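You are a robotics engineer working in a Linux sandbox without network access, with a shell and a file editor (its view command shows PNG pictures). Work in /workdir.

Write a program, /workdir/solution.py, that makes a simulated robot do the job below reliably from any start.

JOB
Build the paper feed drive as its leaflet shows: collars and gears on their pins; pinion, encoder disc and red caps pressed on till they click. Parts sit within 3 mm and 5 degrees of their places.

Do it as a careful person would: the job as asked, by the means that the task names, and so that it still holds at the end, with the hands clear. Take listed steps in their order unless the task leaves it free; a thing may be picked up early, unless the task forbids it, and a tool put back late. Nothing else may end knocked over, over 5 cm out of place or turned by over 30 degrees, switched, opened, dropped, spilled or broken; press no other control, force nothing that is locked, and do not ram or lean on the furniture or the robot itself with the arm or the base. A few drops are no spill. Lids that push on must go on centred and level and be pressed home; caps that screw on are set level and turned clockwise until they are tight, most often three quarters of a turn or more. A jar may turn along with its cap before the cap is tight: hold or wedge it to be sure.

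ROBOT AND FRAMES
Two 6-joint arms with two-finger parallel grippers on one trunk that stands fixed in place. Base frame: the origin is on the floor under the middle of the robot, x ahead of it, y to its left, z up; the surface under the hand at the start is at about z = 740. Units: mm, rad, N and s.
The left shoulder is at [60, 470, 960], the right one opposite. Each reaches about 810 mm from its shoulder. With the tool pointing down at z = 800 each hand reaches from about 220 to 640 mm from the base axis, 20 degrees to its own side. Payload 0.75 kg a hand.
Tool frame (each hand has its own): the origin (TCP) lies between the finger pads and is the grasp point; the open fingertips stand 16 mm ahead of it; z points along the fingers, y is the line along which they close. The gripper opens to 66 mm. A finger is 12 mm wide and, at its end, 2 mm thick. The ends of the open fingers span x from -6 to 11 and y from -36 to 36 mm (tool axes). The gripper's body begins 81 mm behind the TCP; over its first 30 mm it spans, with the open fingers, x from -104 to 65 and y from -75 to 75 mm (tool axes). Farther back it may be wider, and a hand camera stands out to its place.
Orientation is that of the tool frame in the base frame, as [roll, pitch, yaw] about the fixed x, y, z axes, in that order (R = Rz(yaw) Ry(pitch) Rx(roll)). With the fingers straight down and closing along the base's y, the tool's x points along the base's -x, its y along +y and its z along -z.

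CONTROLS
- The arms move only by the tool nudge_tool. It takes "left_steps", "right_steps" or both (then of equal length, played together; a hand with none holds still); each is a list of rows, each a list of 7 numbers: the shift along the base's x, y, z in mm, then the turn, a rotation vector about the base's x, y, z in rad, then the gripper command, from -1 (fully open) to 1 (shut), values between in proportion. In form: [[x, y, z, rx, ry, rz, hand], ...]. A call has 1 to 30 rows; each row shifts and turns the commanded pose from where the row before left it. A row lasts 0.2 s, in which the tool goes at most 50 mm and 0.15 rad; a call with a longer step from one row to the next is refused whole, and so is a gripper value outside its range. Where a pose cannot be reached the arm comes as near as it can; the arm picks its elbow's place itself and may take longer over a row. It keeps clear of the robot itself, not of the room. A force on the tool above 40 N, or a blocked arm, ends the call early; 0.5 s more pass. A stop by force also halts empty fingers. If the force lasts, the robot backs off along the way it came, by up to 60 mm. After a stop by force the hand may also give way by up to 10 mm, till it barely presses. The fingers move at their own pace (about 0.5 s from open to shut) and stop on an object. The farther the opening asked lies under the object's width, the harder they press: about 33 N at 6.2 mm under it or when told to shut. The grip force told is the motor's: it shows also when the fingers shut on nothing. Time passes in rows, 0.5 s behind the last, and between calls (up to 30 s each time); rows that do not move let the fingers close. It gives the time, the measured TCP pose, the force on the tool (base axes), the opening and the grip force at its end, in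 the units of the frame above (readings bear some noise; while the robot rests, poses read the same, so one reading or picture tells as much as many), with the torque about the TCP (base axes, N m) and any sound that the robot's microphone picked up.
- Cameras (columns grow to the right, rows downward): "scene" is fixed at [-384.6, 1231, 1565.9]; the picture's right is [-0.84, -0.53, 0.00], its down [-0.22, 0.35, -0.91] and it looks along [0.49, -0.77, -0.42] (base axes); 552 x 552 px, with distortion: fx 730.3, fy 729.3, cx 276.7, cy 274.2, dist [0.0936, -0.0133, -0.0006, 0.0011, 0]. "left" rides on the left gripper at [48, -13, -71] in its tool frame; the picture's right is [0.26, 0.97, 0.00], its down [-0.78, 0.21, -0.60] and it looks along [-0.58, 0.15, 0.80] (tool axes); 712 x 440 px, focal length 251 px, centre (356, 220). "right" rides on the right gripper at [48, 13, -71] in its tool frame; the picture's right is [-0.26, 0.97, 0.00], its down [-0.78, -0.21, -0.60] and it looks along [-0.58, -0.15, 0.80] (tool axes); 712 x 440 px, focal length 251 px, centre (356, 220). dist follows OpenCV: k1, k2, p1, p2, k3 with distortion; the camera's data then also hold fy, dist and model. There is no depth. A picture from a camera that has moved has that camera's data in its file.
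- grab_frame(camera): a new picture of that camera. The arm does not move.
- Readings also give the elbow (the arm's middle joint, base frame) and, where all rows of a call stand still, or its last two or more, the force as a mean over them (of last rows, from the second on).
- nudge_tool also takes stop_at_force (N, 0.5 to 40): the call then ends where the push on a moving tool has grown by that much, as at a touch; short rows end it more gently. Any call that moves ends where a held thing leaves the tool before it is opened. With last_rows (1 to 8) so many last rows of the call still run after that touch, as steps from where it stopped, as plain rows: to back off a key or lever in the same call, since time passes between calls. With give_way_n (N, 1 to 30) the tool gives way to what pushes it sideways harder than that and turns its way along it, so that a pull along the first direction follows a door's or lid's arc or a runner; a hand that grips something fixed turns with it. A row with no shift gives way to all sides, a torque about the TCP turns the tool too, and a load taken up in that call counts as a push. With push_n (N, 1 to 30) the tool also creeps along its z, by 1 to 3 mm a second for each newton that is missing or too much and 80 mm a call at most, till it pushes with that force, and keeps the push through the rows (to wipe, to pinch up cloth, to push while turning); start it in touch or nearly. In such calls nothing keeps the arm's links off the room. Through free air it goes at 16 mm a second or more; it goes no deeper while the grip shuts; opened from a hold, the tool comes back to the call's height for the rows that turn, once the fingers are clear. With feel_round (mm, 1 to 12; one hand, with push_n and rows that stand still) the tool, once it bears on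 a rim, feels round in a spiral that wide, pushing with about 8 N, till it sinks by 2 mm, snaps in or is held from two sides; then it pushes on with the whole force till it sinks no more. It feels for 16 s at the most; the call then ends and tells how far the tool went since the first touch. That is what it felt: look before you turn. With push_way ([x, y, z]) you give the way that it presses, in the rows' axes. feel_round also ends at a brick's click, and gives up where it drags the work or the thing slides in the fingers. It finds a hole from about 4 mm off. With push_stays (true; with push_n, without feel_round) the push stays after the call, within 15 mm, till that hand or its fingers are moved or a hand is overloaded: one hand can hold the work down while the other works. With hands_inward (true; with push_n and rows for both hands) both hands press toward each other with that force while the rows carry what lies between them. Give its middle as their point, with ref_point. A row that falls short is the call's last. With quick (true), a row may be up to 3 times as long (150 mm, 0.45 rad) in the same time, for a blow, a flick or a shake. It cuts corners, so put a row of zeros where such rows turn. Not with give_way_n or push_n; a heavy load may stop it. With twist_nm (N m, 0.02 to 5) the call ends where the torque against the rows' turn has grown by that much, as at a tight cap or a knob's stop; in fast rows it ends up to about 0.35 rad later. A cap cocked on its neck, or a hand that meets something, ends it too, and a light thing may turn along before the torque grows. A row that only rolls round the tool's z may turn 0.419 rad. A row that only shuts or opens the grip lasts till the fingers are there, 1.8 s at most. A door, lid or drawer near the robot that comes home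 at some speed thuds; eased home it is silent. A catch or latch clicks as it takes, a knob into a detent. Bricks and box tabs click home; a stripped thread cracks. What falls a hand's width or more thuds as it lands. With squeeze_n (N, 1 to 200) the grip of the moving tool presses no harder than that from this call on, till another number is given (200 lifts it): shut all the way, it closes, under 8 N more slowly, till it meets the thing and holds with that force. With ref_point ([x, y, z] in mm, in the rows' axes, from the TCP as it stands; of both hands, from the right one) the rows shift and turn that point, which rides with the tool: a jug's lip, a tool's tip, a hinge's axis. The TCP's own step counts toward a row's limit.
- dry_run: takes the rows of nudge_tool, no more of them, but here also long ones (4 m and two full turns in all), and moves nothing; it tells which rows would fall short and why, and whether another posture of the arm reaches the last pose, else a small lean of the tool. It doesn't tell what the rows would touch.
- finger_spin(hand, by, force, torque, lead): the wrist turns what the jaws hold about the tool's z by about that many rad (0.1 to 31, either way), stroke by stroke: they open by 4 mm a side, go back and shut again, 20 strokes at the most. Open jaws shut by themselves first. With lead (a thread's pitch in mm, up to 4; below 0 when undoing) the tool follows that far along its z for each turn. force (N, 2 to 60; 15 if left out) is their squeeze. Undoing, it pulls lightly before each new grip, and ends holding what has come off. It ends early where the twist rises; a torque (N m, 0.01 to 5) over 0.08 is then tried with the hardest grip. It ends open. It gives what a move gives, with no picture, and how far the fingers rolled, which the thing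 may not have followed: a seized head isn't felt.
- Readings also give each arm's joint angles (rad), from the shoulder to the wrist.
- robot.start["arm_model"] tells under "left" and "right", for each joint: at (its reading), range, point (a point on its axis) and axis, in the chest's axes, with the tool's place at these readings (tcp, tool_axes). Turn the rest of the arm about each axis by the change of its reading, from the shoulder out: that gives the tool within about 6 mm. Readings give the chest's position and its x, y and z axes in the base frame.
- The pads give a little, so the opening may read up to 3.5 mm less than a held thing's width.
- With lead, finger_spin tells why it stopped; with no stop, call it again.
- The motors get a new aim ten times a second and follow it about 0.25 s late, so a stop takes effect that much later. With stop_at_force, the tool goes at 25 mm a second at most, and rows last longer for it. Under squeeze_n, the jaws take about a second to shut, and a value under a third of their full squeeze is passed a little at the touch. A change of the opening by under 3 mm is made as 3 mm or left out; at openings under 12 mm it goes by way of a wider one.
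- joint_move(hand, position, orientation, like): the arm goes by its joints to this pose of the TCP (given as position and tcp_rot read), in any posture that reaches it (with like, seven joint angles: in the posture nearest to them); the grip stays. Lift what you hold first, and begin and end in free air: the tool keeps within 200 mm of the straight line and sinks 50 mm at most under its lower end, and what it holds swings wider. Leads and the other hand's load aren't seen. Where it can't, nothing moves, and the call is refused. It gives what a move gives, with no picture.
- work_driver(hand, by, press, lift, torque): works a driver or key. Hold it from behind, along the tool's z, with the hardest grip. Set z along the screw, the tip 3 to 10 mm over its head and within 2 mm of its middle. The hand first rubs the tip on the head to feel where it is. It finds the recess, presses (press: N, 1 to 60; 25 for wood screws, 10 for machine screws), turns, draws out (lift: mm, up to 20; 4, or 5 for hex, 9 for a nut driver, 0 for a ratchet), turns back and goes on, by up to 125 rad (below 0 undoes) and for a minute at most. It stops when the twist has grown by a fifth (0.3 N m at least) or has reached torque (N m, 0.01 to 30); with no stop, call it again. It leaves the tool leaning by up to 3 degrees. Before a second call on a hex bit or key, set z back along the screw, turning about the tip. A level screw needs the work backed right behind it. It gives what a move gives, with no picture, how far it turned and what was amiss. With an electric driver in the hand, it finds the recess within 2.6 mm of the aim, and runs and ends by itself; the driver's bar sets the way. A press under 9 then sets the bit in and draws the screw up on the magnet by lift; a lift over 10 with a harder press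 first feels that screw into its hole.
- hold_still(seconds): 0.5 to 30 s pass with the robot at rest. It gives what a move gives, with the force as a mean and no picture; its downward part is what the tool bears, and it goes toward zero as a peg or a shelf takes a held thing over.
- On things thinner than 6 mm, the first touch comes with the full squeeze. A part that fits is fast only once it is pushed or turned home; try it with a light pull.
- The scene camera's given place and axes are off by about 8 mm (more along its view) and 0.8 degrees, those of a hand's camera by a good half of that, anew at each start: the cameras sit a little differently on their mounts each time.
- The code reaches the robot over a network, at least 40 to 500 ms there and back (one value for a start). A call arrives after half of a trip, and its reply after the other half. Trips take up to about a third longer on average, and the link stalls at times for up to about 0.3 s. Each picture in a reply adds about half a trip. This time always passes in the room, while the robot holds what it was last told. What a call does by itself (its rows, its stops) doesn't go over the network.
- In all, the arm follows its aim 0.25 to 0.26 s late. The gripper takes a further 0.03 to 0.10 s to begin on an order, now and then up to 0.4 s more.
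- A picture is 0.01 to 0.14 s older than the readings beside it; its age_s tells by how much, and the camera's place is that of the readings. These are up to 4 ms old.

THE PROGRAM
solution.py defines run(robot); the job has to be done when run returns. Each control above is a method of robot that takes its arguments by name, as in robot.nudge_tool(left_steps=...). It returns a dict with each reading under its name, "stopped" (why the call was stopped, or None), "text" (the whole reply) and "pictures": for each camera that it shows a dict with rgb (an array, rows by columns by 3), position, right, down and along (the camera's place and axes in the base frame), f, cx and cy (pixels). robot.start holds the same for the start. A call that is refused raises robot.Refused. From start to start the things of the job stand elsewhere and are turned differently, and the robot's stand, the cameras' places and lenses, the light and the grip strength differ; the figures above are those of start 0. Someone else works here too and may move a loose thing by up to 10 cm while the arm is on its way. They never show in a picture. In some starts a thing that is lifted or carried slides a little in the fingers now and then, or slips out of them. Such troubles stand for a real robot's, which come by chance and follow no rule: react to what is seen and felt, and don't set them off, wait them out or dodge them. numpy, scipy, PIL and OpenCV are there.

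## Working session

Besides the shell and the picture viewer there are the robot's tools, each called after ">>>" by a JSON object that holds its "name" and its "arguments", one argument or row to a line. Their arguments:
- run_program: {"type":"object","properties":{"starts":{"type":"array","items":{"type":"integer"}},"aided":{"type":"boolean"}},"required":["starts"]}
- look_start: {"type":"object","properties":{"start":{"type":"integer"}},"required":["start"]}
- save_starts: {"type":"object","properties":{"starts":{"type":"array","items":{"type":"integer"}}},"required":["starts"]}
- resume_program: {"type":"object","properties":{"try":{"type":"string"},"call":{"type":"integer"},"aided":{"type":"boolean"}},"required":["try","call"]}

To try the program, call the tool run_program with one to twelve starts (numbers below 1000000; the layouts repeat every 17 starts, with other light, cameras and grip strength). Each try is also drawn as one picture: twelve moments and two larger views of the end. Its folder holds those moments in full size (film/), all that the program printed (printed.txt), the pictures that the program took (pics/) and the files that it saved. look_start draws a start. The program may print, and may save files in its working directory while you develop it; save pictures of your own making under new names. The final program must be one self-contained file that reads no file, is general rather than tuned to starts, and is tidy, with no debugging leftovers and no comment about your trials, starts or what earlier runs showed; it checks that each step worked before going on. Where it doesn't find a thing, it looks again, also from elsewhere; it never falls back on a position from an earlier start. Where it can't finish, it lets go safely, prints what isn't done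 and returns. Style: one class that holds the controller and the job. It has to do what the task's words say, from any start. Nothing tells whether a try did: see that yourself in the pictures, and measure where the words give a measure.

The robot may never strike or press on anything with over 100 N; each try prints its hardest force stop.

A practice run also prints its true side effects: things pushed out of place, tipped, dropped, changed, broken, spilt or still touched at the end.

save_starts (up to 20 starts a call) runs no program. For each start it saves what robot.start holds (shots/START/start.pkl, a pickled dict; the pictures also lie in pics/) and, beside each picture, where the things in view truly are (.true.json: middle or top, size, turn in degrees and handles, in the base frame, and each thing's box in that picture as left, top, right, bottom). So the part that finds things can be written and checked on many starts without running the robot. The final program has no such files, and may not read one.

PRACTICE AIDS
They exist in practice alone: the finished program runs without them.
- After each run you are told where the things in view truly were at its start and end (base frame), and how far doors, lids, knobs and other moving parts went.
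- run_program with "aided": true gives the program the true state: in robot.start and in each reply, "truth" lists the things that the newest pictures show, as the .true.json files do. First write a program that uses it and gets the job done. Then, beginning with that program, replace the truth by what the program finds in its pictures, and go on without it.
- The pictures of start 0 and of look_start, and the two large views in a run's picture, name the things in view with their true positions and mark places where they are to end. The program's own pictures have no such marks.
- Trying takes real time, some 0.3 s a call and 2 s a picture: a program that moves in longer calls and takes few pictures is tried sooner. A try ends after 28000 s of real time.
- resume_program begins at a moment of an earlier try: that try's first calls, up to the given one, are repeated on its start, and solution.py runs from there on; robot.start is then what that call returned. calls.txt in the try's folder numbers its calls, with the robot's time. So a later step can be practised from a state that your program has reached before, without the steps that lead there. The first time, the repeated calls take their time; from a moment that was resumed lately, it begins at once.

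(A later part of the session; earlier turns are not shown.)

```bash
cd /workdir; cat core.py
```

```text
from functools import lru_cache
from types import SimpleNamespace as Record

import cv2
import numpy as np
from scipy.spatial import ConvexHull
from scipy.spatial.transform import Rotation

UP = np.array([0.0, 0.0, 1.0])
SIDE = {"left": 1, "right": -1}
GLARE = 243


# ---------------------------------------------------------------- geometry

def unit(v):
    return v / np.maximum(np.linalg.norm(v, axis=-1, keepdims=True), 1e-9)


def turn(vector):
    return Rotation.from_rotvec(vector).as_matrix()


def turn_vector(matrix):
    return Rotation.from_matrix(matrix).as_rotvec()


def frame(axes=None, origin=(0, 0, 0)):
    T = np.eye(4)
    if axes is not None:
        T[:3, :3] = axes
    T[:3, 3] = origin
    return T


def inv(T):
    return frame(T[:3, :3].T, -T[:3, :3].T @ T[:3, 3])


def carry(T, points):
    return np.asarray(points) @ T[:3, :3].T + T[:3, 3]


def shifted(step, pivot):
    """The motion that turns by step[3:] about the pivot and then shifts by step[:3]."""
    R = turn(step[3:])
    return frame(R, pivot - R @ pivot + step[:3])


def step_of(T, pivot):
    return np.r_[carry(T, pivot) - pivot, turn_vector(T[:3, :3])]


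# ---------------------------------------------------------------- outlines
# An outline is an array with one row for each sample: the point, the tangent, the way out of the
# body, and the change of colour that is expected on the way out (zeros: any change).

ANY, BRIGHTER, BLUER = (0, 0, 0), (1, 0, 0), (0, 1, 0)


def samples(points, tangents, outward, change, toothed=False):
    columns = [np.broadcast_to(np.asarray(a, float), points.shape) for a in (points, tangents, outward, change)]
    return np.hstack(columns + [np.full((len(points), 1), float(toothed))])


def line(start, end, outward, count, change=ANY):
    start, end = np.asarray(start, float), np.asarray(end, float)
    along = (np.arange(count)[:, None] + 0.5) / count
    return samples(start + along * (end - start), unit(end - start), outward, change)


def circle(centre, radius, count, change=ANY, toothed=False):
    angle = np.arange(count) * 2 * np.pi / count
    out = np.c_[np.cos(angle), np.sin(angle), 0 * angle]
    return samples(np.asarray(centre) + radius * out, np.cross(UP, out), out, change, toothed)


def flanks(cylinder, eye, count, change=ANY):
    """The two straight edges of an upright cylinder (x, y, radius, foot, top) as the eye sees it."""
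    x, y, radius, foot, top = cylinder
    distance = np.hypot(eye[0] - x, eye[1] - y)
    spread = np.arccos(min(radius / max(distance, 1e-6), 1.0))
    edges = []
    for angle in np.arctan2(eye[1] - y, eye[0] - x) + np.array([-spread, spread]):
        out = np.array([np.cos(angle), np.sin(angle), 0.0])
        edges.append(line([x, y, foot] + radius * out, [x, y, top] + radius * out, out, count, change))
    return np.vstack(edges)


def hidden(points, eye, cylinders):
    """Which of the points lie behind upright cylinders (x, y, radius, foot, top)."""
    if not len(cylinders):
        return np.zeros(len(points), bool)
    x, y, radius, foot, top = np.asarray(cylinders, float).T
    ray = (eye - points)[:, None, :]
    dx, dy = points[:, :1] - x, points[:, 1:2] - y
    flat = ray[..., 0] ** 2 + ray[..., 1] ** 2 + 1e-9
    nearest = -(dx * ray[..., 0] + dy * ray[..., 1]) / flat
    inside = nearest ** 2 - (dx ** 2 + dy ** 2 - radius ** 2) / flat
    half = np.sqrt(np.maximum(inside, 0))
    ends = (np.array([foot, top])[:, None] - points[:, 2:]) / (ray[..., 2] + 1e-9)
    enter = np.maximum(np.maximum(nearest - half, ends.min(axis=0)), 0)
    leave = np.minimum(nearest + half, ends.max(axis=0))
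    return ((inside > 0) & (leave > enter + 1e-4)).any(axis=1)


# ---------------------------------------------------------------- pictures

def make_view(picture):
    rgb = picture["rgb"].astype(np.float32)
    return Record(rgb=rgb, soft=cv2.GaussianBlur(rgb, (0, 0), 0.6), f=picture["f"],
                  centre=np.array([picture["cx"], picture["cy"]]) - 0.5,
                  free=np.ones(rgb.shape[:2], np.uint8), pose=None)


def pixels(view, points):
    """Where points, given in the camera's frame, fall in the picture."""
    return view.f * points[..., :2] / np.maximum(points[..., 2:], 1.0) + view.centre


def read(image, uv):
    uv = np.asarray(uv, np.float32)
    flat = uv.reshape(-1, uv.shape[-2], 2)
    values = cv2.remap(image, flat[..., 0], flat[..., 1], cv2.INTER_LINEAR, borderMode=cv2.BORDER_REPLICATE)
    return values.reshape(uv.shape[:-1] + image.shape[2:])


def in_sight(view, uv, border=3):
    size = np.array(view.free.shape[::-1])
    cell = np.clip(np.rint(uv).astype(int), 0, size - 1)
    return ((uv > border) & (uv < size - 1 - border)).all(axis=-1) & (view.free[cell[..., 1], cell[..., 0]] > 0)


def tone(rgb):
    """Brightness, blueness and greenness, on scales that do not depend on the exposure."""
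    r, g, b = np.moveaxis(np.log(rgb + 12.0), -1, 0)
    return np.stack([(r + g + b) / 3, b - r, g - (r + b) / 2], axis=-1)


def edge_profiles(view, outline, pose, pivot, reach):
    """Scans the picture across each sample of an outline that has this pose in the camera's frame."""
    points = carry(pose, outline[:, :3])
    uv = pixels(view, points)
    tangent = pixels(view, points + 0.1 * outline[:, 3:6] @ pose[:3, :3].T) - uv
    keep = in_sight(view, uv) & (points[:, 2] > 20) & (np.linalg.norm(tangent, axis=1) * points[:, 2] > 2.5)
    if keep.sum() < 4:
        return None
    outline, points, uv, tangent = outline[keep], points[keep], uv[keep], tangent[keep]
    normal = unit(tangent)[:, ::-1] * [1, -1]
    out = pixels(view, points + 0.1 * outline[:, 6:9] @ pose[:3, :3].T) - uv
    normal *= np.where((out * normal).sum(axis=1) < 0, -1, 1)[:, None]
    slope = np.c_[normal, -(normal * points[:, :2]).sum(axis=1) / points[:, 2]] * view.f / points[:, 2:]
    slope = slope @ pose[:3, :3]
    offsets = np.arange(-reach - 1.5, reach + 1.51, 0.5)
    scan = uv[:, None] + offsets[:, None] * normal[:, None]
    toothed = outline[:, 12] > 0
    tangent = np.where(toothed[:, None], 10.5 * tangent, 1.2 * unit(tangent))
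    colour = sum(read(view.soft, scan + k * tangent[:, None]) for k in (-1, 0, 1)) / 3
    if toothed.any():
        across = 7.5 * out[toothed, None]
        colour[toothed] = sum(read(view.soft, scan[toothed] + k * tangent[toothed, None] + j * across)
                              for k in (-1, 0, 1) for j in (-1, 0, 1)) / 9
    steepness = np.linalg.norm(colour[:, 4:-2] - colour[:, 2:-4], axis=2)
    shade = tone(colour)
    change = (shade[:, 6:] - shade[:, :-6]) * [1, 1.5, 1.5]
    wanted = outline[:, None, 9:12]
    contrast = np.where(wanted.any(axis=2), np.maximum((change * wanted).sum(axis=2), 0),
                        np.linalg.norm(change, axis=2))
    strength = contrast ** 2 / (contrast ** 2 + np.where(toothed, 0.08, 0.15)[:, None] ** 2) * in_sight(view, scan[:, 3:-3], 0)
    burnt = (colour[:, np.abs(offsets) < 2.1, :2] > GLARE).all(axis=(1, 2))
    return Record(offsets=offsets[3:-3], steepness=steepness, strength=strength, uv=uv, normal=normal, burnt=burnt,
                  slope=np.c_[slope, np.cross(outline[:, :3] - pivot, slope)])


def nearest_edges(scan, reach):
    """The offset in pixels and the weight of the likeliest edge on each scan line."""
    s, rows = scan.steepness, np.arange(len(scan.uv))
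    peak = (s[:, 1:-1] >= s[:, :-2]) & (s[:, 1:-1] > s[:, 2:])
    merit = peak * scan.strength[:, 1:-1] * np.sqrt(s[:, 1:-1]) * np.exp(-(scan.offsets[1:-1] / reach) ** 2)
    best = merit.argmax(axis=1) + 1
    before, at, after = s[rows, best - 1], s[rows, best], s[rows, best + 1]
    fraction = np.clip((after - before) / np.maximum(2 * (2 * at - before - after), 1e-6), -0.5, 0.5)
    return scan.offsets[best] + 0.5 * fraction, scan.strength[rows, best] * (merit.max(axis=1) > 0)


def search_step(scan, doubt, random):
    """The step, within the given covariance, that lays most samples on edges; by sampling ever closer."""
    mean, root, firmness = np.zeros(6), np.linalg.cholesky(doubt), np.linalg.inv(doubt)
    rows = np.arange(len(scan.uv))
    for blur in (6.0, 4.0, 3.0, 2.0, 1.5, 1.0):
        strength = cv2.GaussianBlur(scan.strength.astype(np.float32), (0, 1), blur)
        steps = mean + random.standard_normal((1500, 6)) @ root.T
        cell = np.rint((steps @ scan.slope.T - scan.offsets[0]) * 2).astype(int)
        score = strength[rows, np.clip(cell, 0, len(scan.offsets) - 1)].mean(axis=1)
        score -= 0.002 * ((steps @ firmness) * steps).sum(axis=1)
        best = steps[np.argsort(-score)[:40]]
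        mean = best[:10].mean(axis=0)
        root = np.linalg.cholesky(np.cov(best.T) * 1.3 + 0.001 * doubt)
    return best[0]


def align(view, shape, pose, pivot, doubt, search=0, start=None, noise=1.0):
    """Fits a rigid shape to the picture's edges.

    shape(eye) gives its outline; pose is where it is expected in the camera's frame, and doubt the
    covariance of its shift and turn from there, in its own axes and about the pivot.
    """
    if np.ndim(doubt) == 1:
        doubt = np.diag(np.square(doubt))
    pivot, firmness = np.asarray(pivot, float), np.linalg.inv(doubt)
    fit = Record(pose=pose if start is None else start, support=0.0, count=0, information=np.zeros((6, 6)))
    if search:
        scan = edge_profiles(view, shape(inv(fit.pose)[:3, 3]), fit.pose, pivot, search)
        if scan is not None:
            fit.pose = fit.pose @ shifted(search_step(scan, doubt, np.random.default_rng(0)), pivot)
    for reach in (4.0, 3.0, 2.0, 2.0):
        scan = edge_profiles(view, shape(inv(fit.pose)[:3, 3]), fit.pose, pivot, reach + 1)
        if scan is None:
            return Record(pose=pose, support=0.0, count=0, information=np.zeros((6, 6)))
        offset, strength = nearest_edges(scan, reach)
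        moved, step = step_of(inv(pose) @ fit.pose, pivot), np.zeros(6)
        for scale in np.linspace(reach, reach / 4, 5):
            weight = strength / (1 + ((offset - scan.slope @ step) / scale) ** 2) ** 2 / noise ** 2
            fit.information = scan.slope.T @ (weight[:, None] * scan.slope)
            step = np.linalg.solve(fit.information + firmness, scan.slope.T @ (weight * offset) - firmness @ moved)
        fit.pose = fit.pose @ shifted(step, pivot)
        agreeing = strength * (np.abs(offset - scan.slope @ step) < 1.0)
        fit.support, fit.count = agreeing.sum() / (len(offset) - 0.7 * scan.burnt.sum()), len(offset)
    return fit


# ---------------------------------------------------------------- the hand

def camera_mount(hand):
    """The nominal place of a hand's camera in its tool frame."""
    side = SIDE[hand]
    along = unit(np.array([-0.5765, 0.1525 * side, 0.8027]))
    right = np.array([0.2563 * side, 0.9666, 0.0])
    right = unit(right - along * (right @ along))
    return frame(np.c_[right, np.cross(along, right), along], [48, -13 * side, -71.5])


def finger_outline(opening):
    edges = []
    for side in (-1, 1):
        mirror, half = np.array([1, side, 1]), np.array([0, opening / 2, 0])
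        for start, end, out, count in (((9.0, 0, 12.9), (1.0, 0, 12.9), (0, -1, 0), 10),
                                       ((-0.5, 0.2, 10.8), (-20.2, 5.65, -43.7), (0, -1, 0), 26),
                                       ((10.1, 3.4, 11.2), (17.3, 17.6, -23.0), (1, 0, 0.3), 21)):
            edges.append(line((start + half) * mirror, (end + half) * mirror, out * mirror, count, BRIGHTER))
    return np.vstack(edges)


FINGER_HULLS = (
    [(9.8, 0, 13), (0.2, 0, 13), (9.8, 2.7, 13), (0.2, 2.7, 13), (20.5, 24, -38), (24.6, 3.5, -45.5),
     (-26, 7.3, -60), (-20, 26, -40)],
    [(20.5, 24, -38), (25, 3.5, -45.5), (24, 25, -44), (27, 3.5, -51), (27, 25, -51), (26, 3.5, -58),
     (26, 25, -58), (-26, 7.3, -60), (-26, 26, -60), (5, 7.3, -76), (5, 26, -76)])
FINGER_ROOT = [(20.5, 24, -38), (25, 3.5, -45.5), (24, 25, -41), (27, 3.5, -51), (28, 26, -50), (26, 3.5, -58),
               (26, 29, -58), (-26, 7.3, -60), (-26, 30, -60), (5, 7.3, -76), (5, 36, -76), (19, 30, -44),
               (20, 36, -52), (15, 40, -60)]


def mask_fingers(view, mount, opening, margin=3):
    for side in (-1, 1):
        for hull in (FINGER_HULLS[0], FINGER_ROOT):
            corners = (np.array(hull) + [0, opening / 2, 0]) * [1, side, 1]
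            uv = cv2.convexHull(np.rint(pixels(view, carry(inv(mount), corners))).astype(np.int32))
            cv2.fillConvexPoly(view.free, uv, 0)
            cv2.polylines(view.free, [uv], True, 0, 2 * margin)


def behind_fingers(points, eye, opening):
    """Which points, given like the eye in the tool frame, the fingers hide from it."""
    blocked = np.zeros(len(points), bool)
    for finger in hand_solids(round(opening + 1.5))[:2]:
        planes = finger.equations
        start, rate = points @ planes[:, :3].T + planes[:, 3] - 0.4, (eye - points) @ planes[:, :3].T + 1e-9
        blocked |= (np.where(rate < 0, -start / rate, 0).max(axis=1, initial=0)
                    < np.where(rate > 0, -start / rate, 1).min(axis=1, initial=1))
    return blocked


def box(xs, ys, zs):
    return np.array([(x, y, z) for x in xs for y in ys for z in zs], float)


@lru_cache(maxsize=64)
def hand_solids(opening):
    """The fingers, the gripper's body and its bracket as convex hulls in the tool frame."""
    finger = np.vstack(FINGER_HULLS) + [0, opening / 2, 0]
    return [ConvexHull(corners) for corners in (finger, finger * [1, -1, 1], box((-32, 65), (-70, 70), (-130, -78)),
                                                box((-106, -32), (-26, 26), (-128, -93)))]


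# ---------------------------------------------------------------- the arm

UPPER_ARM, FOREARM, HAND_LENGTH = np.array([60.0, 0.0, 300.0]), 300.0, 199.7
WRIST_TO_TOOL = np.array([[0.0, 0.0, 1.0], [0.0, 1.0, 0.0], [-1.0, 0.0, 0.0]])
LOWEST_JOINTS = np.array([-2.0, -1.5, 0.45, -2.0, 0.2, -3.0])
HIGHEST_JOINTS = np.array([2.0, 1.19, 2.75, 2.0, 2.1, 3.0])
EASY_MARGINS = np.array([0.3, 0.12, 0.35, 0.6, 0.35, 0.1])
STIFFNESS = np.array([43.0, 265.0, 227.0, 78.0, 37.0, 10.4]) * 1000
SLACK = np.array([2.4, 4.8, 6.8, 2.4, 3.1, 2.8]) / 1000
CREEP = np.array([1.0, 1.5, 2.0, 2.5, 3.0, 3.0]) / 1000
JITTER = np.array([0.6, 0.6, 0.6, 0.0023, 0.0023, 0.0023])


def about(axis, angle):
    c, s, i, j = np.cos(angle), np.sin(angle), (axis + 1) % 3, (axis + 2) % 3
    R = np.eye(3)
    R[i, i], R[i, j], R[j, i], R[j, j] = c, -s, s, c
    return R


def shoulder(hand):
    return np.array([60.0, 470.0 * SIDE[hand], 960.0])


def forward(hand, q):
    """The tool's pose at these joint angles, and how it shifts and turns with each of them."""
    side, root = SIDE[hand], shoulder(hand)
    waist = about(2, -side * q[0])
    elbow = root + waist @ about(1, q[1]) @ UPPER_ARM
    forearm = waist @ about(1, q[1] + q[2] - np.pi / 2)
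    wrist = elbow + FOREARM * forearm[:, 0]
    bent = forearm @ about(0, -side * q[3]) @ about(1, q[4])
    tip = wrist + HAND_LENGTH * bent[:, 0]
    axes = np.array([-side * UP, waist[:, 1], waist[:, 1], -side * forearm[:, 0], bent[:, 1], -side * bent[:, 0]])
    levers = tip - np.array([root, root, elbow, wrist, wrist, wrist])
    return frame(bent @ about(0, -side * q[5]) @ WRIST_TO_TOOL, tip), np.vstack([np.cross(axes, levers).T, axes.T])


def inverse(hand, pose):
    """The joint angles, elbow up, that give this tool pose; the arm is straight if it is too far."""
    side, upper = SIDE[hand], np.linalg.norm(UPPER_ARM)
    wrist = pose[:3, 3] - HAND_LENGTH * pose[:3, 2] - shoulder(hand)
    bend = np.arccos(np.clip((wrist @ wrist - upper ** 2 - FOREARM ** 2) / (2 * upper * FOREARM), -1, 1))
    rise = (np.arctan2(wrist[2], np.hypot(wrist[0], wrist[1]))
            + np.arctan2(FOREARM * np.sin(bend), upper + FOREARM * np.cos(bend)))
    crank, heading = np.arctan2(UPPER_ARM[0], UPPER_ARM[2]), np.arctan2(wrist[1], wrist[0])
    M = (about(2, heading) @ about(1, bend - rise)).T @ pose[:3, :3] @ WRIST_TO_TOOL.T
    return np.array([-side * heading, np.pi / 2 - rise - crank, bend + crank, -side * np.arctan2(M[1, 0], -M[2, 0]),
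                     np.arccos(np.clip(M[0, 0], -1, 1)), -side * np.arctan2(M[0, 1], M[0, 2])])


def tool_axes(heading, lean):
    """Fingers down and leaning toward the heading, with the camera on top and the jaws level."""
    return about(2, heading) @ about(1, -lean) @ np.diag([1.0, -1.0, -1.0])


def sag_and_slack(hand, q):
    """How far each joint's aim has to lie off for the arm's weight, and how far for its friction."""
    pose, slope = forward(hand, q)
    weight = 0.65 * (slope[2] + np.cross(slope[3:].T, pose[:3, :3] @ [-19, 0, -98])[:, 2])
    weight[1] -= 1.34 * (about(1, q[1]) @ UPPER_ARM)[0]
    weight[1:3] -= 0.51 * FOREARM * np.sin(q[1] + q[2])
    sag = 9.81 * weight / STIFFNESS
    return sag * [0, 0.7, 0.45, 0.8, 0.5, 0], SLACK + np.abs(sag) * [0, 0.35, 0, 0, 0, 0]


def strain(q):
    """Zero for a comfortable posture, one at the limit of a joint, and rising beyond."""
    room = np.minimum(q - LOWEST_JOINTS, HIGHEST_JOINTS - q)
    return float((np.maximum(1 - room / EASY_MARGINS, 0) ** 2).max())
```

```bash
cd /workdir; cat parts.py
```

```text
from core import *

# ---------------------------------------------------------------- the kit
# The board frame has its origin on the mat under the middle of the plate, x away from the robot.

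MAT_LEVEL, TABLE_TOP, RIM_TOP, PLATE_TOP = 746.0, -6.0, 4.0, 9.7
PLATE_HALF, MAT, RIM_WIDTH = (54.2, 124.4), (-165.1, 79.8, -316.0, 297.0), 3.5
WORK_AREA, STAND_FRONT, STAND_TOP = (-178, 130, -430, 430), 200.0, 835.0
PIN_RADIUS, BORE_RADIUS, MOTOR_RADIUS = 2.9, 3.27, 12.4
PINS = {"cream": (-7.24, 84.64, 44.5), "black": (5.52, 49.33, 35.5), "white": (-12.75, 17.72, 26.5),
        "motor": (0.07, -10.05, 26.5), "orange": (-11.14, -34.03, 26.5), "grey": (3.11, -58.74, 35.5),
        "green": (-9.36, -93.07, 44.5)}
# A part is a stack of tiers (radius, top, toothed); a bored one is open at both ends, the others only below.
# The fingertips take it at the height "grip"; "shade" is the brightness of a plain part beside the mat's.
KINDS = {
    "cream gear": Record(tiers=[(28, 8, True), (9, 18, False)], grip=8.3, bored=True, colour="yellow"),
    "green gear": Record(tiers=[(24, 8, True), (9, 18, False)], grip=8.3, bored=True, colour="green"),
    "black gear": Record(tiers=[(26, 8, True), (9, 18, True)], grip=8.3, bored=True, colour="plain", shade=-0.5),
    "white gear": Record(tiers=[(22, 8, True), (10, 18, True)], grip=8.3, bored=True, colour="plain", shade=0.75),
    "grey gear": Record(tiers=[(20, 8, True), (12, 18, True)], grip=8.3, bored=True, colour="plain", shade=0.13),
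    "orange gear": Record(tiers=[(18, 8, True), (8, 18, True)], grip=8.3, bored=True, colour="orange"),
    "motor pinion": Record(tiers=[(8, 18, True)], grip=7.0, bored=True, colour="purple"),
    "tall collar": Record(tiers=[(7.1, 18, False)], grip=7.0, bored=True, colour="yellow"),
    "short collar": Record(tiers=[(7.1, 9, False)], grip=3.0, bored=True, colour="yellow"),
    "retaining cap": Record(tiers=[(6.35, 12, False)], grip=4.2, bored=False, colour="red"),
    "encoder disc": Record(tiers=[(16.35, 2, False), (6.8, 14, False)], grip=5.0, bored=False, colour="plain", shade=0.65),
}
HUES = {"green": (45, 110), "yellow": (135, 175), "orange": (171, 198), "red": (196, 235), "purple": (255, 322)}
FIRM_FITS = ("motor pinion", "encoder disc")
PRESS_FITS = FIRM_FITS + ("retaining cap",)
# The leaflet's steps: the part, its pin, and how high over the plate it sits.
LEAFLET = [("motor pinion", "motor", 0), ("orange gear", "orange", 0), ("white gear", "white", 0),
           ("short collar", "black", 0), ("short collar", "grey", 0),
           ("tall collar", "green", 0), ("tall collar", "cream", 0),
           ("grey gear", "grey", 9), ("black gear", "black", 9), ("green gear", "green", 18), ("cream gear", "cream", 18),
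           ("retaining cap", "orange", 19), ("retaining cap", "white", 19), ("retaining cap", "black", 28),
           ("retaining cap", "grey", 28), ("retaining cap", "green", 37), ("retaining cap", "cream", 37),
           ("encoder disc", "motor", 18)]


def facing(outline, eye):
    return (unit(eye - outline[:, :3]) * outline[:, 6:9]).sum(axis=1)


def cylinders_of(kind, place, shrink=0.0):
    feet = [0] + [tier[1] for tier in KINDS[kind].tiers]
    return [(place[0], place[1], radius - shrink, place[2] + foot, place[2] + top - shrink)
            for (radius, top, _), foot in zip(KINDS[kind].tiers, feet)]


def height_of(kind):
    return KINDS[kind].tiers[-1][1]


def part_outline(kind, eye, place=np.zeros(3)):
    spec, edges = KINDS[kind], []
    for (x, y, radius, foot, top), (_, _, toothed) in zip(cylinders_of(kind, place), spec.tiers):
        for z, in_front in ((top, eye[2] > top), (foot, eye[2] < foot)):
            rim = circle([x, y, z], radius - 0.3 * toothed, int(16 + 2 * radius), ANY, toothed)
            turned = facing(rim, eye)
            edges.append(rim[turned < (0.03 if toothed else 2)] if in_front else rim[turned > 0.11])
        if top - foot > 4 and turned.max() > (0.85 if toothed else 0.2):
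            edges.append(flanks((x, y, radius + 0.6 * toothed, foot, top), eye, 5))
    edges = np.vstack(edges)
    edges = edges[~hidden(edges[:, :3], eye, cylinders_of(kind, place + UP * 0.2, 0.5))]
    near, far = place + UP * height_of(kind), place
    if eye[2] < far[2]:
        near, far = far, near
    elif eye[2] < near[2] or not spec.bored:
        return edges
    mouth = circle(far, BORE_RADIUS, 24)
    through = mouth[:, :3] + (eye - mouth[:, :3]) * (near[2] - far[2]) / (eye[2] - far[2])
    return np.vstack([edges, circle(near, BORE_RADIUS, 32),
                      mouth[np.linalg.norm(through - near, axis=1) < (BORE_RADIUS - 1) * spec.bored]])


def board_outline(eye, fitted, blockers=()):
    (hx, hy), z, (x0, x1, y0, y1), edges = PLATE_HALF, PLATE_TOP, MAT, []
    for s in (-1, 1):
        edges += [line([s * hx, a, z], [s * hx, b, z], [s, 0, 0], 30, BLUER) for a, b in ((22 - hy, -16), (16, hy - 22))]
        edges += [line([a, s * hy, z], [b, s * hy, z], [0, s, 0], 8, BLUER) for a, b in ((22 - hx, -14), (14, hx - 22))]
    plate = np.vstack(edges)
    rim = np.vstack([line([x0, y0, 0], [x0, y1, 0], [1, 0, 0], 100, BLUER), line([x1, y0, 0], [x1, y1, 0], [-1, 0, 0], 100, BLUER),
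                     line([x0, y0, 0], [x1, y0, 0], [0, 1, 0], 50, BLUER), line([x0, y1, 0], [x1, y1, 0], [0, -1, 0], 50, BLUER)])
    rim[facing(rim, eye) < 0, 2] = RIM_TOP
    edges = [plate[facing(plate, eye) < 0], rim, circle([*PINS["motor"][:2], z], MOTOR_RADIUS, 30, BRIGHTER)]
    solids = list(blockers)
    for x, y, height in PINS.values():
        top, foot = circle([x, y, z + height - 0.7], PIN_RADIUS, 14), circle([x, y, z], PIN_RADIUS, 14)
        edges += [flanks((x, y, PIN_RADIUS, z + 1, z + height - 1.5), eye, 10), top[facing(top, eye) < 0.25],
                  foot[facing(foot, eye) > 0.15]]
        solids.append((x, y, PIN_RADIUS - 0.2, z, z + height - 0.9))
    for part in fitted:
        edges.append(part_outline(part.kind, eye, part.pose[:3, 3]))
        solids += cylinders_of(part.kind, part.pose[:3, 3], 0.3)
    edges = np.vstack(edges)
    return edges[~hidden(edges[:, :3], eye, solids)]


def within(points, x0, x1, y0, y1, margin=0.0):
    x, y = points[..., 0], points[..., 1]
    return (x > x0 - margin) & (x < x1 + margin) & (y > y0 - margin) & (y < y1 + margin)


def on_plate(points, margin=0.0):
    return within(points, -PLATE_HALF[0], PLATE_HALF[0], -PLATE_HALF[1], PLATE_HALF[1], margin)


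def border(x0, x1, y0, y1, z):
    corners = np.array([(x0, y0, z), (x1, y0, z), (x1, y1, z), (x0, y1, z)])
    return np.vstack([np.linspace(a, b, int(np.linalg.norm(b - a) / 3)) for a, b in zip(corners, np.roll(corners, 1, 0))])


def ground_grid(x0, x1, y0, y1, spacing, z=0.0):
    x, y = np.meshgrid(np.arange(x0, x1 + 1e-6, spacing), np.arange(y0, y1 + 1e-6, spacing), indexing="ij")
    return np.stack([x, y, np.full(x.shape, z)], axis=-1)


@lru_cache(maxsize=1)
def furniture():
    """Points on all that is fixed: rim, plate, pins and the leaflet behind them."""
    (hx, hy), (x0, x1, y0, y1), w = PLATE_HALF, MAT, RIM_WIDTH
    leaflet = ground_grid(0, 230, -165, 165, 15)[..., ::-1].reshape(-1, 3)
    leaflet[:, 0] = x1 + 8 + 0.2 * leaflet[:, 2]
    return np.vstack([border(*MAT, RIM_TOP), border(x0 - w, x1 + w, y0 - w, y1 + w, RIM_TOP), leaflet,
                      border(-hx - 6, hx + 6, -hy - 6, hy + 6, PLATE_TOP),
                      *(circle([x, y, PLATE_TOP + z], PIN_RADIUS, 8)[:, :3]
                        for x, y, height in PINS.values() for z in np.arange(height + 1, 0, -7))])


def find_mat(view, camera):
    """The rough pose of the board in the base frame: where a blue mat with a grey plate fits the picture best."""
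    spacing, (x0, x1, y0, y1) = 4.0, MAT
    ground = ground_grid(STAND_FRONT, 900, -800, 800, spacing, MAT_LEVEL)
    seen = carry(inv(camera), ground)
    uv = pixels(view, seen)
    shade = tone(read(cv2.GaussianBlur(view.rgb, (0, 0), 2), uv))
    valid = in_sight(view, uv) & (seen[..., 2] > 50)
    bright = valid & (shade[..., 0] >= np.median(shade[valid][:, 0]))
    blue = np.clip((shade[..., 1] - np.percentile(shade[bright][:, 1], 30) - 0.25) / 0.1, -1, 1)
    evidence = (blue * valid * np.where(blue < 0, 0.5, 1)).astype(np.float32)
    patch, best = ground_grid(-240, 240, -400, 400, spacing), (0.0, None)
    for yaw in np.arange(-0.36, 0.37, 0.03):
        points = patch @ about(2, yaw)
        template = 2.0 * (within(points, *MAT) & ~on_plate(points)) - within(points, x0 + 20, x1, y0, y1, 30)
        score = cv2.filter2D(evidence, -1, template.astype(np.float32), borderType=cv2.BORDER_CONSTANT)
        if score.max() > best[0]:
            best = score.max(), frame(about(2, yaw), ground[np.unravel_index(score.argmax(), score.shape)])
    return best[1]


# ---------------------------------------------------------------- finding parts

def floor_at(point):
    return PLATE_TOP if on_plate(point) else 0.0 if within(point, *MAT) else TABLE_TOP


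def middle_of(part):
    return carry(part.pose, UP * height_of(part.kind) / 2)


def upright(part):
    return part.pose[2, 2] > 0.95


@lru_cache(maxsize=None)
def skins(kind, margin=0.0):
    """For each tier of a part, points on rings round it."""
    return [np.vstack([circle(UP * z, radius + margin, 24)[:, :3] for z in np.linspace(foot - margin, top + margin, 3)])
            for _, _, radius, foot, top in cylinders_of(kind, np.zeros(3))]


def cover(view, solids):
    """The pixels that convex solids, each given by its points in the board frame, take up in the picture."""
    mask = np.zeros_like(view.free)
    for solid in solids:
        points = carry(view.pose, solid)
        if points[:, 2].max() > 20:
            points[:, 2] = np.maximum(points[:, 2], 20)
            cv2.fillConvexPoly(mask, cv2.convexHull(np.rint(pixels(view, points) * 8).astype(np.int32)), 1, 8, 3)
    return mask > 0


def silhouette(view, part, margin=0.0):
    return cover(view, [carry(part.pose, skin) for skin in skins(part.kind, margin)])


def ground_under(view, uv, z):
    """Where the rays through these pixels meet a level of the board frame."""
    camera = inv(view.pose)
    rays = np.concatenate([(uv - view.centre) / view.f, np.ones(uv.shape[:-1] + (1,))], axis=-1) @ camera[:3, :3].T
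    return camera[:3, 3] + rays * (z - camera[2, 3]) / np.minimum(rays[..., 2:], -0.05)


def sort_colours(view, white):
    """Notes, for each colour of the kit, the pixels that have it and the pixels where it would stand out."""
    shade = tone(view.soft) - white
    depth, hue = np.hypot(shade[..., 1], shade[..., 2]), np.degrees(np.arctan2(shade[..., 2], shade[..., 1])) % 360
    (hx, hy), (x0, x1, y0, y1), free = PLATE_HALF, MAT, view.free > 0
    ground = ground_under(view, np.moveaxis(np.indices(free.shape)[::-1], 0, -1), 0.0)
    fixed = [box((-hx - 8, hx + 8), (-hy - 8, hy + 8), (0, PLATE_TOP))]
    fixed += [box((x - 4, x + 4), (y - 4, y + 4), (0, PLATE_TOP + height + 1)) for x, y, height in PINS.values()]
    view.shade = shade[..., 0]
    on_mat = free & within(ground, *MAT, -3) & ~cover(view, fixed)
    view.colours = {name: ((depth > 0.17) & (hue > low) & (hue < high), free) for name, (low, high) in HUES.items()}
    glare = (view.soft[..., :2].min(axis=-1) > GLARE) & ~view.colours["yellow"][0]
    view.colours["yellow"] = (view.colours["yellow"][0] | glare, free & (on_mat | ~glare))
    view.colours["plain"] = (depth < 0.18, on_mat)


def mat_tone(view):
    """The colour of the mat in this picture, or None if too little of it shows."""
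    points = ground_grid(*MAT, 6).reshape(-1, 3)
    points = carry(view.pose, points[~on_plate(points, 10)])
    uv = pixels(view, points)
    uv = uv[in_sight(view, uv) & (points[:, 2] > 30)]
    if len(uv) < 100:
        return None
    shade = tone(read(view.soft, uv))
    return np.median(shade[shade[:, 1] > np.percentile(shade[:, 1], 85) - 0.15], axis=0)


def match(view, part, blocked=False):
    """How much of a part's place is in sight, how much of that and of the space round it has its colour."""
    has, tells = view.colours[KINDS[part.kind].colour]
    tells, whole = tells & ~np.asarray(blocked), silhouette(view, part)
    inside, around = whole & tells, silhouette(view, part, 3.5) & ~silhouette(view, part, 1.2) & tells
    points = carry(view.pose @ part.pose, np.vstack(skins(part.kind)))
    framed = (points[:, 2] > 30) & (np.abs(pixels(view, points) - view.centre) < view.centre).all(axis=1)
    shade = 0.0
    if hasattr(KINDS[part.kind], "shade") and inside.any() and around.any():
        shade = np.percentile(view.shade[inside], 70) - np.percentile(view.shade[around], 70) - KINDS[part.kind].shade
    return Record(seen=framed.mean() * inside.sum() / (whole.sum() + 1), fill=(inside & has).sum() / (inside.sum() + 1),
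                  spill=(around & has).sum() / (around.sum() + 1), off_shade=np.clip(abs(shade) - 0.25, 0, 0.6))


def fit_part(view, kind, pose, reach=3.0):
    """Fits a part that rests near this pose to the picture; it may shift, and turn if it lies on its side."""
    pivot, axes = UP * height_of(kind) / 2, np.kron(np.eye(2), pose[:3, :3])
    doubt = axes.T @ np.diag(np.array([reach, reach, 0.2, 1e-3, 1e-3, 1e-3 if abs(pose[2, 2]) > 0.95 else 0.3]) ** 2) @ axes
    span, readings = view.f * 2.5 * reach / carry(view.pose @ pose, pivot)[2], []
    for search in (0, int(np.clip(span, 6, 25))):
        fit = align(view, lambda eye: part_outline(kind, eye), view.pose @ pose, pivot, doubt, search)
        part = Record(kind=kind, pose=inv(view.pose) @ fit.pose, fit=fit, sure=False)
        if readings and np.abs(part.pose - readings[0].pose).max() < 0.3:
            break
        part.match = match(view, part)
        part.score = (fit.support + part.match.fill - 1.5 * part.match.spill - 0.4 * part.match.off_shade) / 2
        readings.append(part)
    return max(readings, key=lambda part: part.score)


def resting_poses(kind, ground):
    """The ways in which a part may rest with its middle on a ray; ground(z) is the ray's point at a level."""
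    radius, half = KINDS[kind].tiers[0][0], height_of(kind) / 2
    floor = floor_at(ground(half))
    if len(KINDS[kind].tiers) > 1:
        return [frame(None, ground(floor + 6) - UP * 6)]
    lying = [about(2, yaw) @ about(1, np.pi / 2) for yaw in np.arange(4) * np.pi / 4]
    return [frame(None, ground(floor + half) - UP * half)] + [
        frame(axes, ground(floor + radius - 0.3) - axes[:, 2] * half) for axes in lying]


def new_parts(view, explained, kinds):
    """The parts that show in the picture outside the explained pixels; "sure" unless another reading fits as well."""
    eye, found = inv(view.pose)[:3, 3], []
    for colour, (has, tells) in view.colours.items():
        blobs = cv2.morphologyEx((has & tells & ~explained).astype(np.uint8), cv2.MORPH_OPEN, np.ones((3, 3), np.uint8))
        _, _, boxes, centres = cv2.connectedComponentsWithStats(blobs)
        for area, centre in zip(boxes[1:, 4], centres[1:]):
            spot, fits = ground_under(view, centre, 6.0), []
            if area < 40 or unit(eye - spot)[2] < 0.6 or not within(spot, *WORK_AREA) or within(spot, MAT[1], 999, -170, 170):
                continue
            for kind in (kind for kind in kinds if KINDS[kind].colour == colour):
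                for pose in resting_poses(kind, lambda z: ground_under(view, centre, z)):
                    if 0.45 < area / (silhouette(view, Record(kind=kind, pose=pose)).sum() + 1) < 1.6:
                        fits.append(fit_part(view, kind, pose))
                        fits[-1].score += 0.03 * upright(fits[-1])
            best = max(fits, key=lambda part: part.score, default=None)
            if best is not None and best.score > 0.66 and best.match.seen > 0.7:
                best.rival = max((p.score for p in fits if (p.kind, upright(p)) != (best.kind, upright(best))), default=0)
                best.sure = best.score > max(0.72, best.rival + 0.07) and best.match.seen > 0.88
                found.append(best)
    return found


def fit_held(view, load, mount, opening, doubt):
    """Fits a part that sits between the fingers to the picture."""
    def shape(eye):
        edges = part_outline(load.kind, eye)
        return edges[~behind_fingers(carry(load.pose, edges[:, :3]), mount[:3, 3], opening)]
    whole = Record(**{**vars(view), "free": np.ones_like(view.free)})
    return align(whole, shape, inv(mount) @ load.pose, UP * (KINDS[load.kind].grip + 4), [*doubt, 1e-4], search=10, noise=1.5)


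def height_on_pin(view, part, pin, others):
    """How high over its seat a part shows on its pin, or None if it does not show there."""
    place = part.pose[:3, 3]
    solids = [solid for other in others for solid in cylinders_of(other.kind, other.pose[:3, 3] - place, 0.3)]
    if KINDS[part.kind].bored:
        solids.append((0, 0, PIN_RADIUS + 0.5, height_of(part.kind) - 1, PLATE_TOP + PINS[pin][2] - place[2]))

    def shape(eye):
        edges = part_outline(part.kind, eye)
        return edges[~hidden(edges[:, :3], eye, solids)]
    pin_length = PLATE_TOP + PINS[pin][2] - place[2]
    for height in np.arange(0, pin_length, 7):
        fit = align(view, shape, view.pose @ frame(None, place + UP * height), np.zeros(3), [.3, .3, 4, .003, .003, 1e-4], 10)
        pose = inv(view.pose) @ fit.pose
        coloured = KINDS[part.kind].colour == "plain" or match(view, Record(kind=part.kind, pose=pose)).fill > 0.5
        if fit.count > 25 and fit.support > (0.42 if height else 0.35) and coloured and pose[2, 3] > place[2] - 5.5:
            return pose[2, 3] - place[2]
    return None
```

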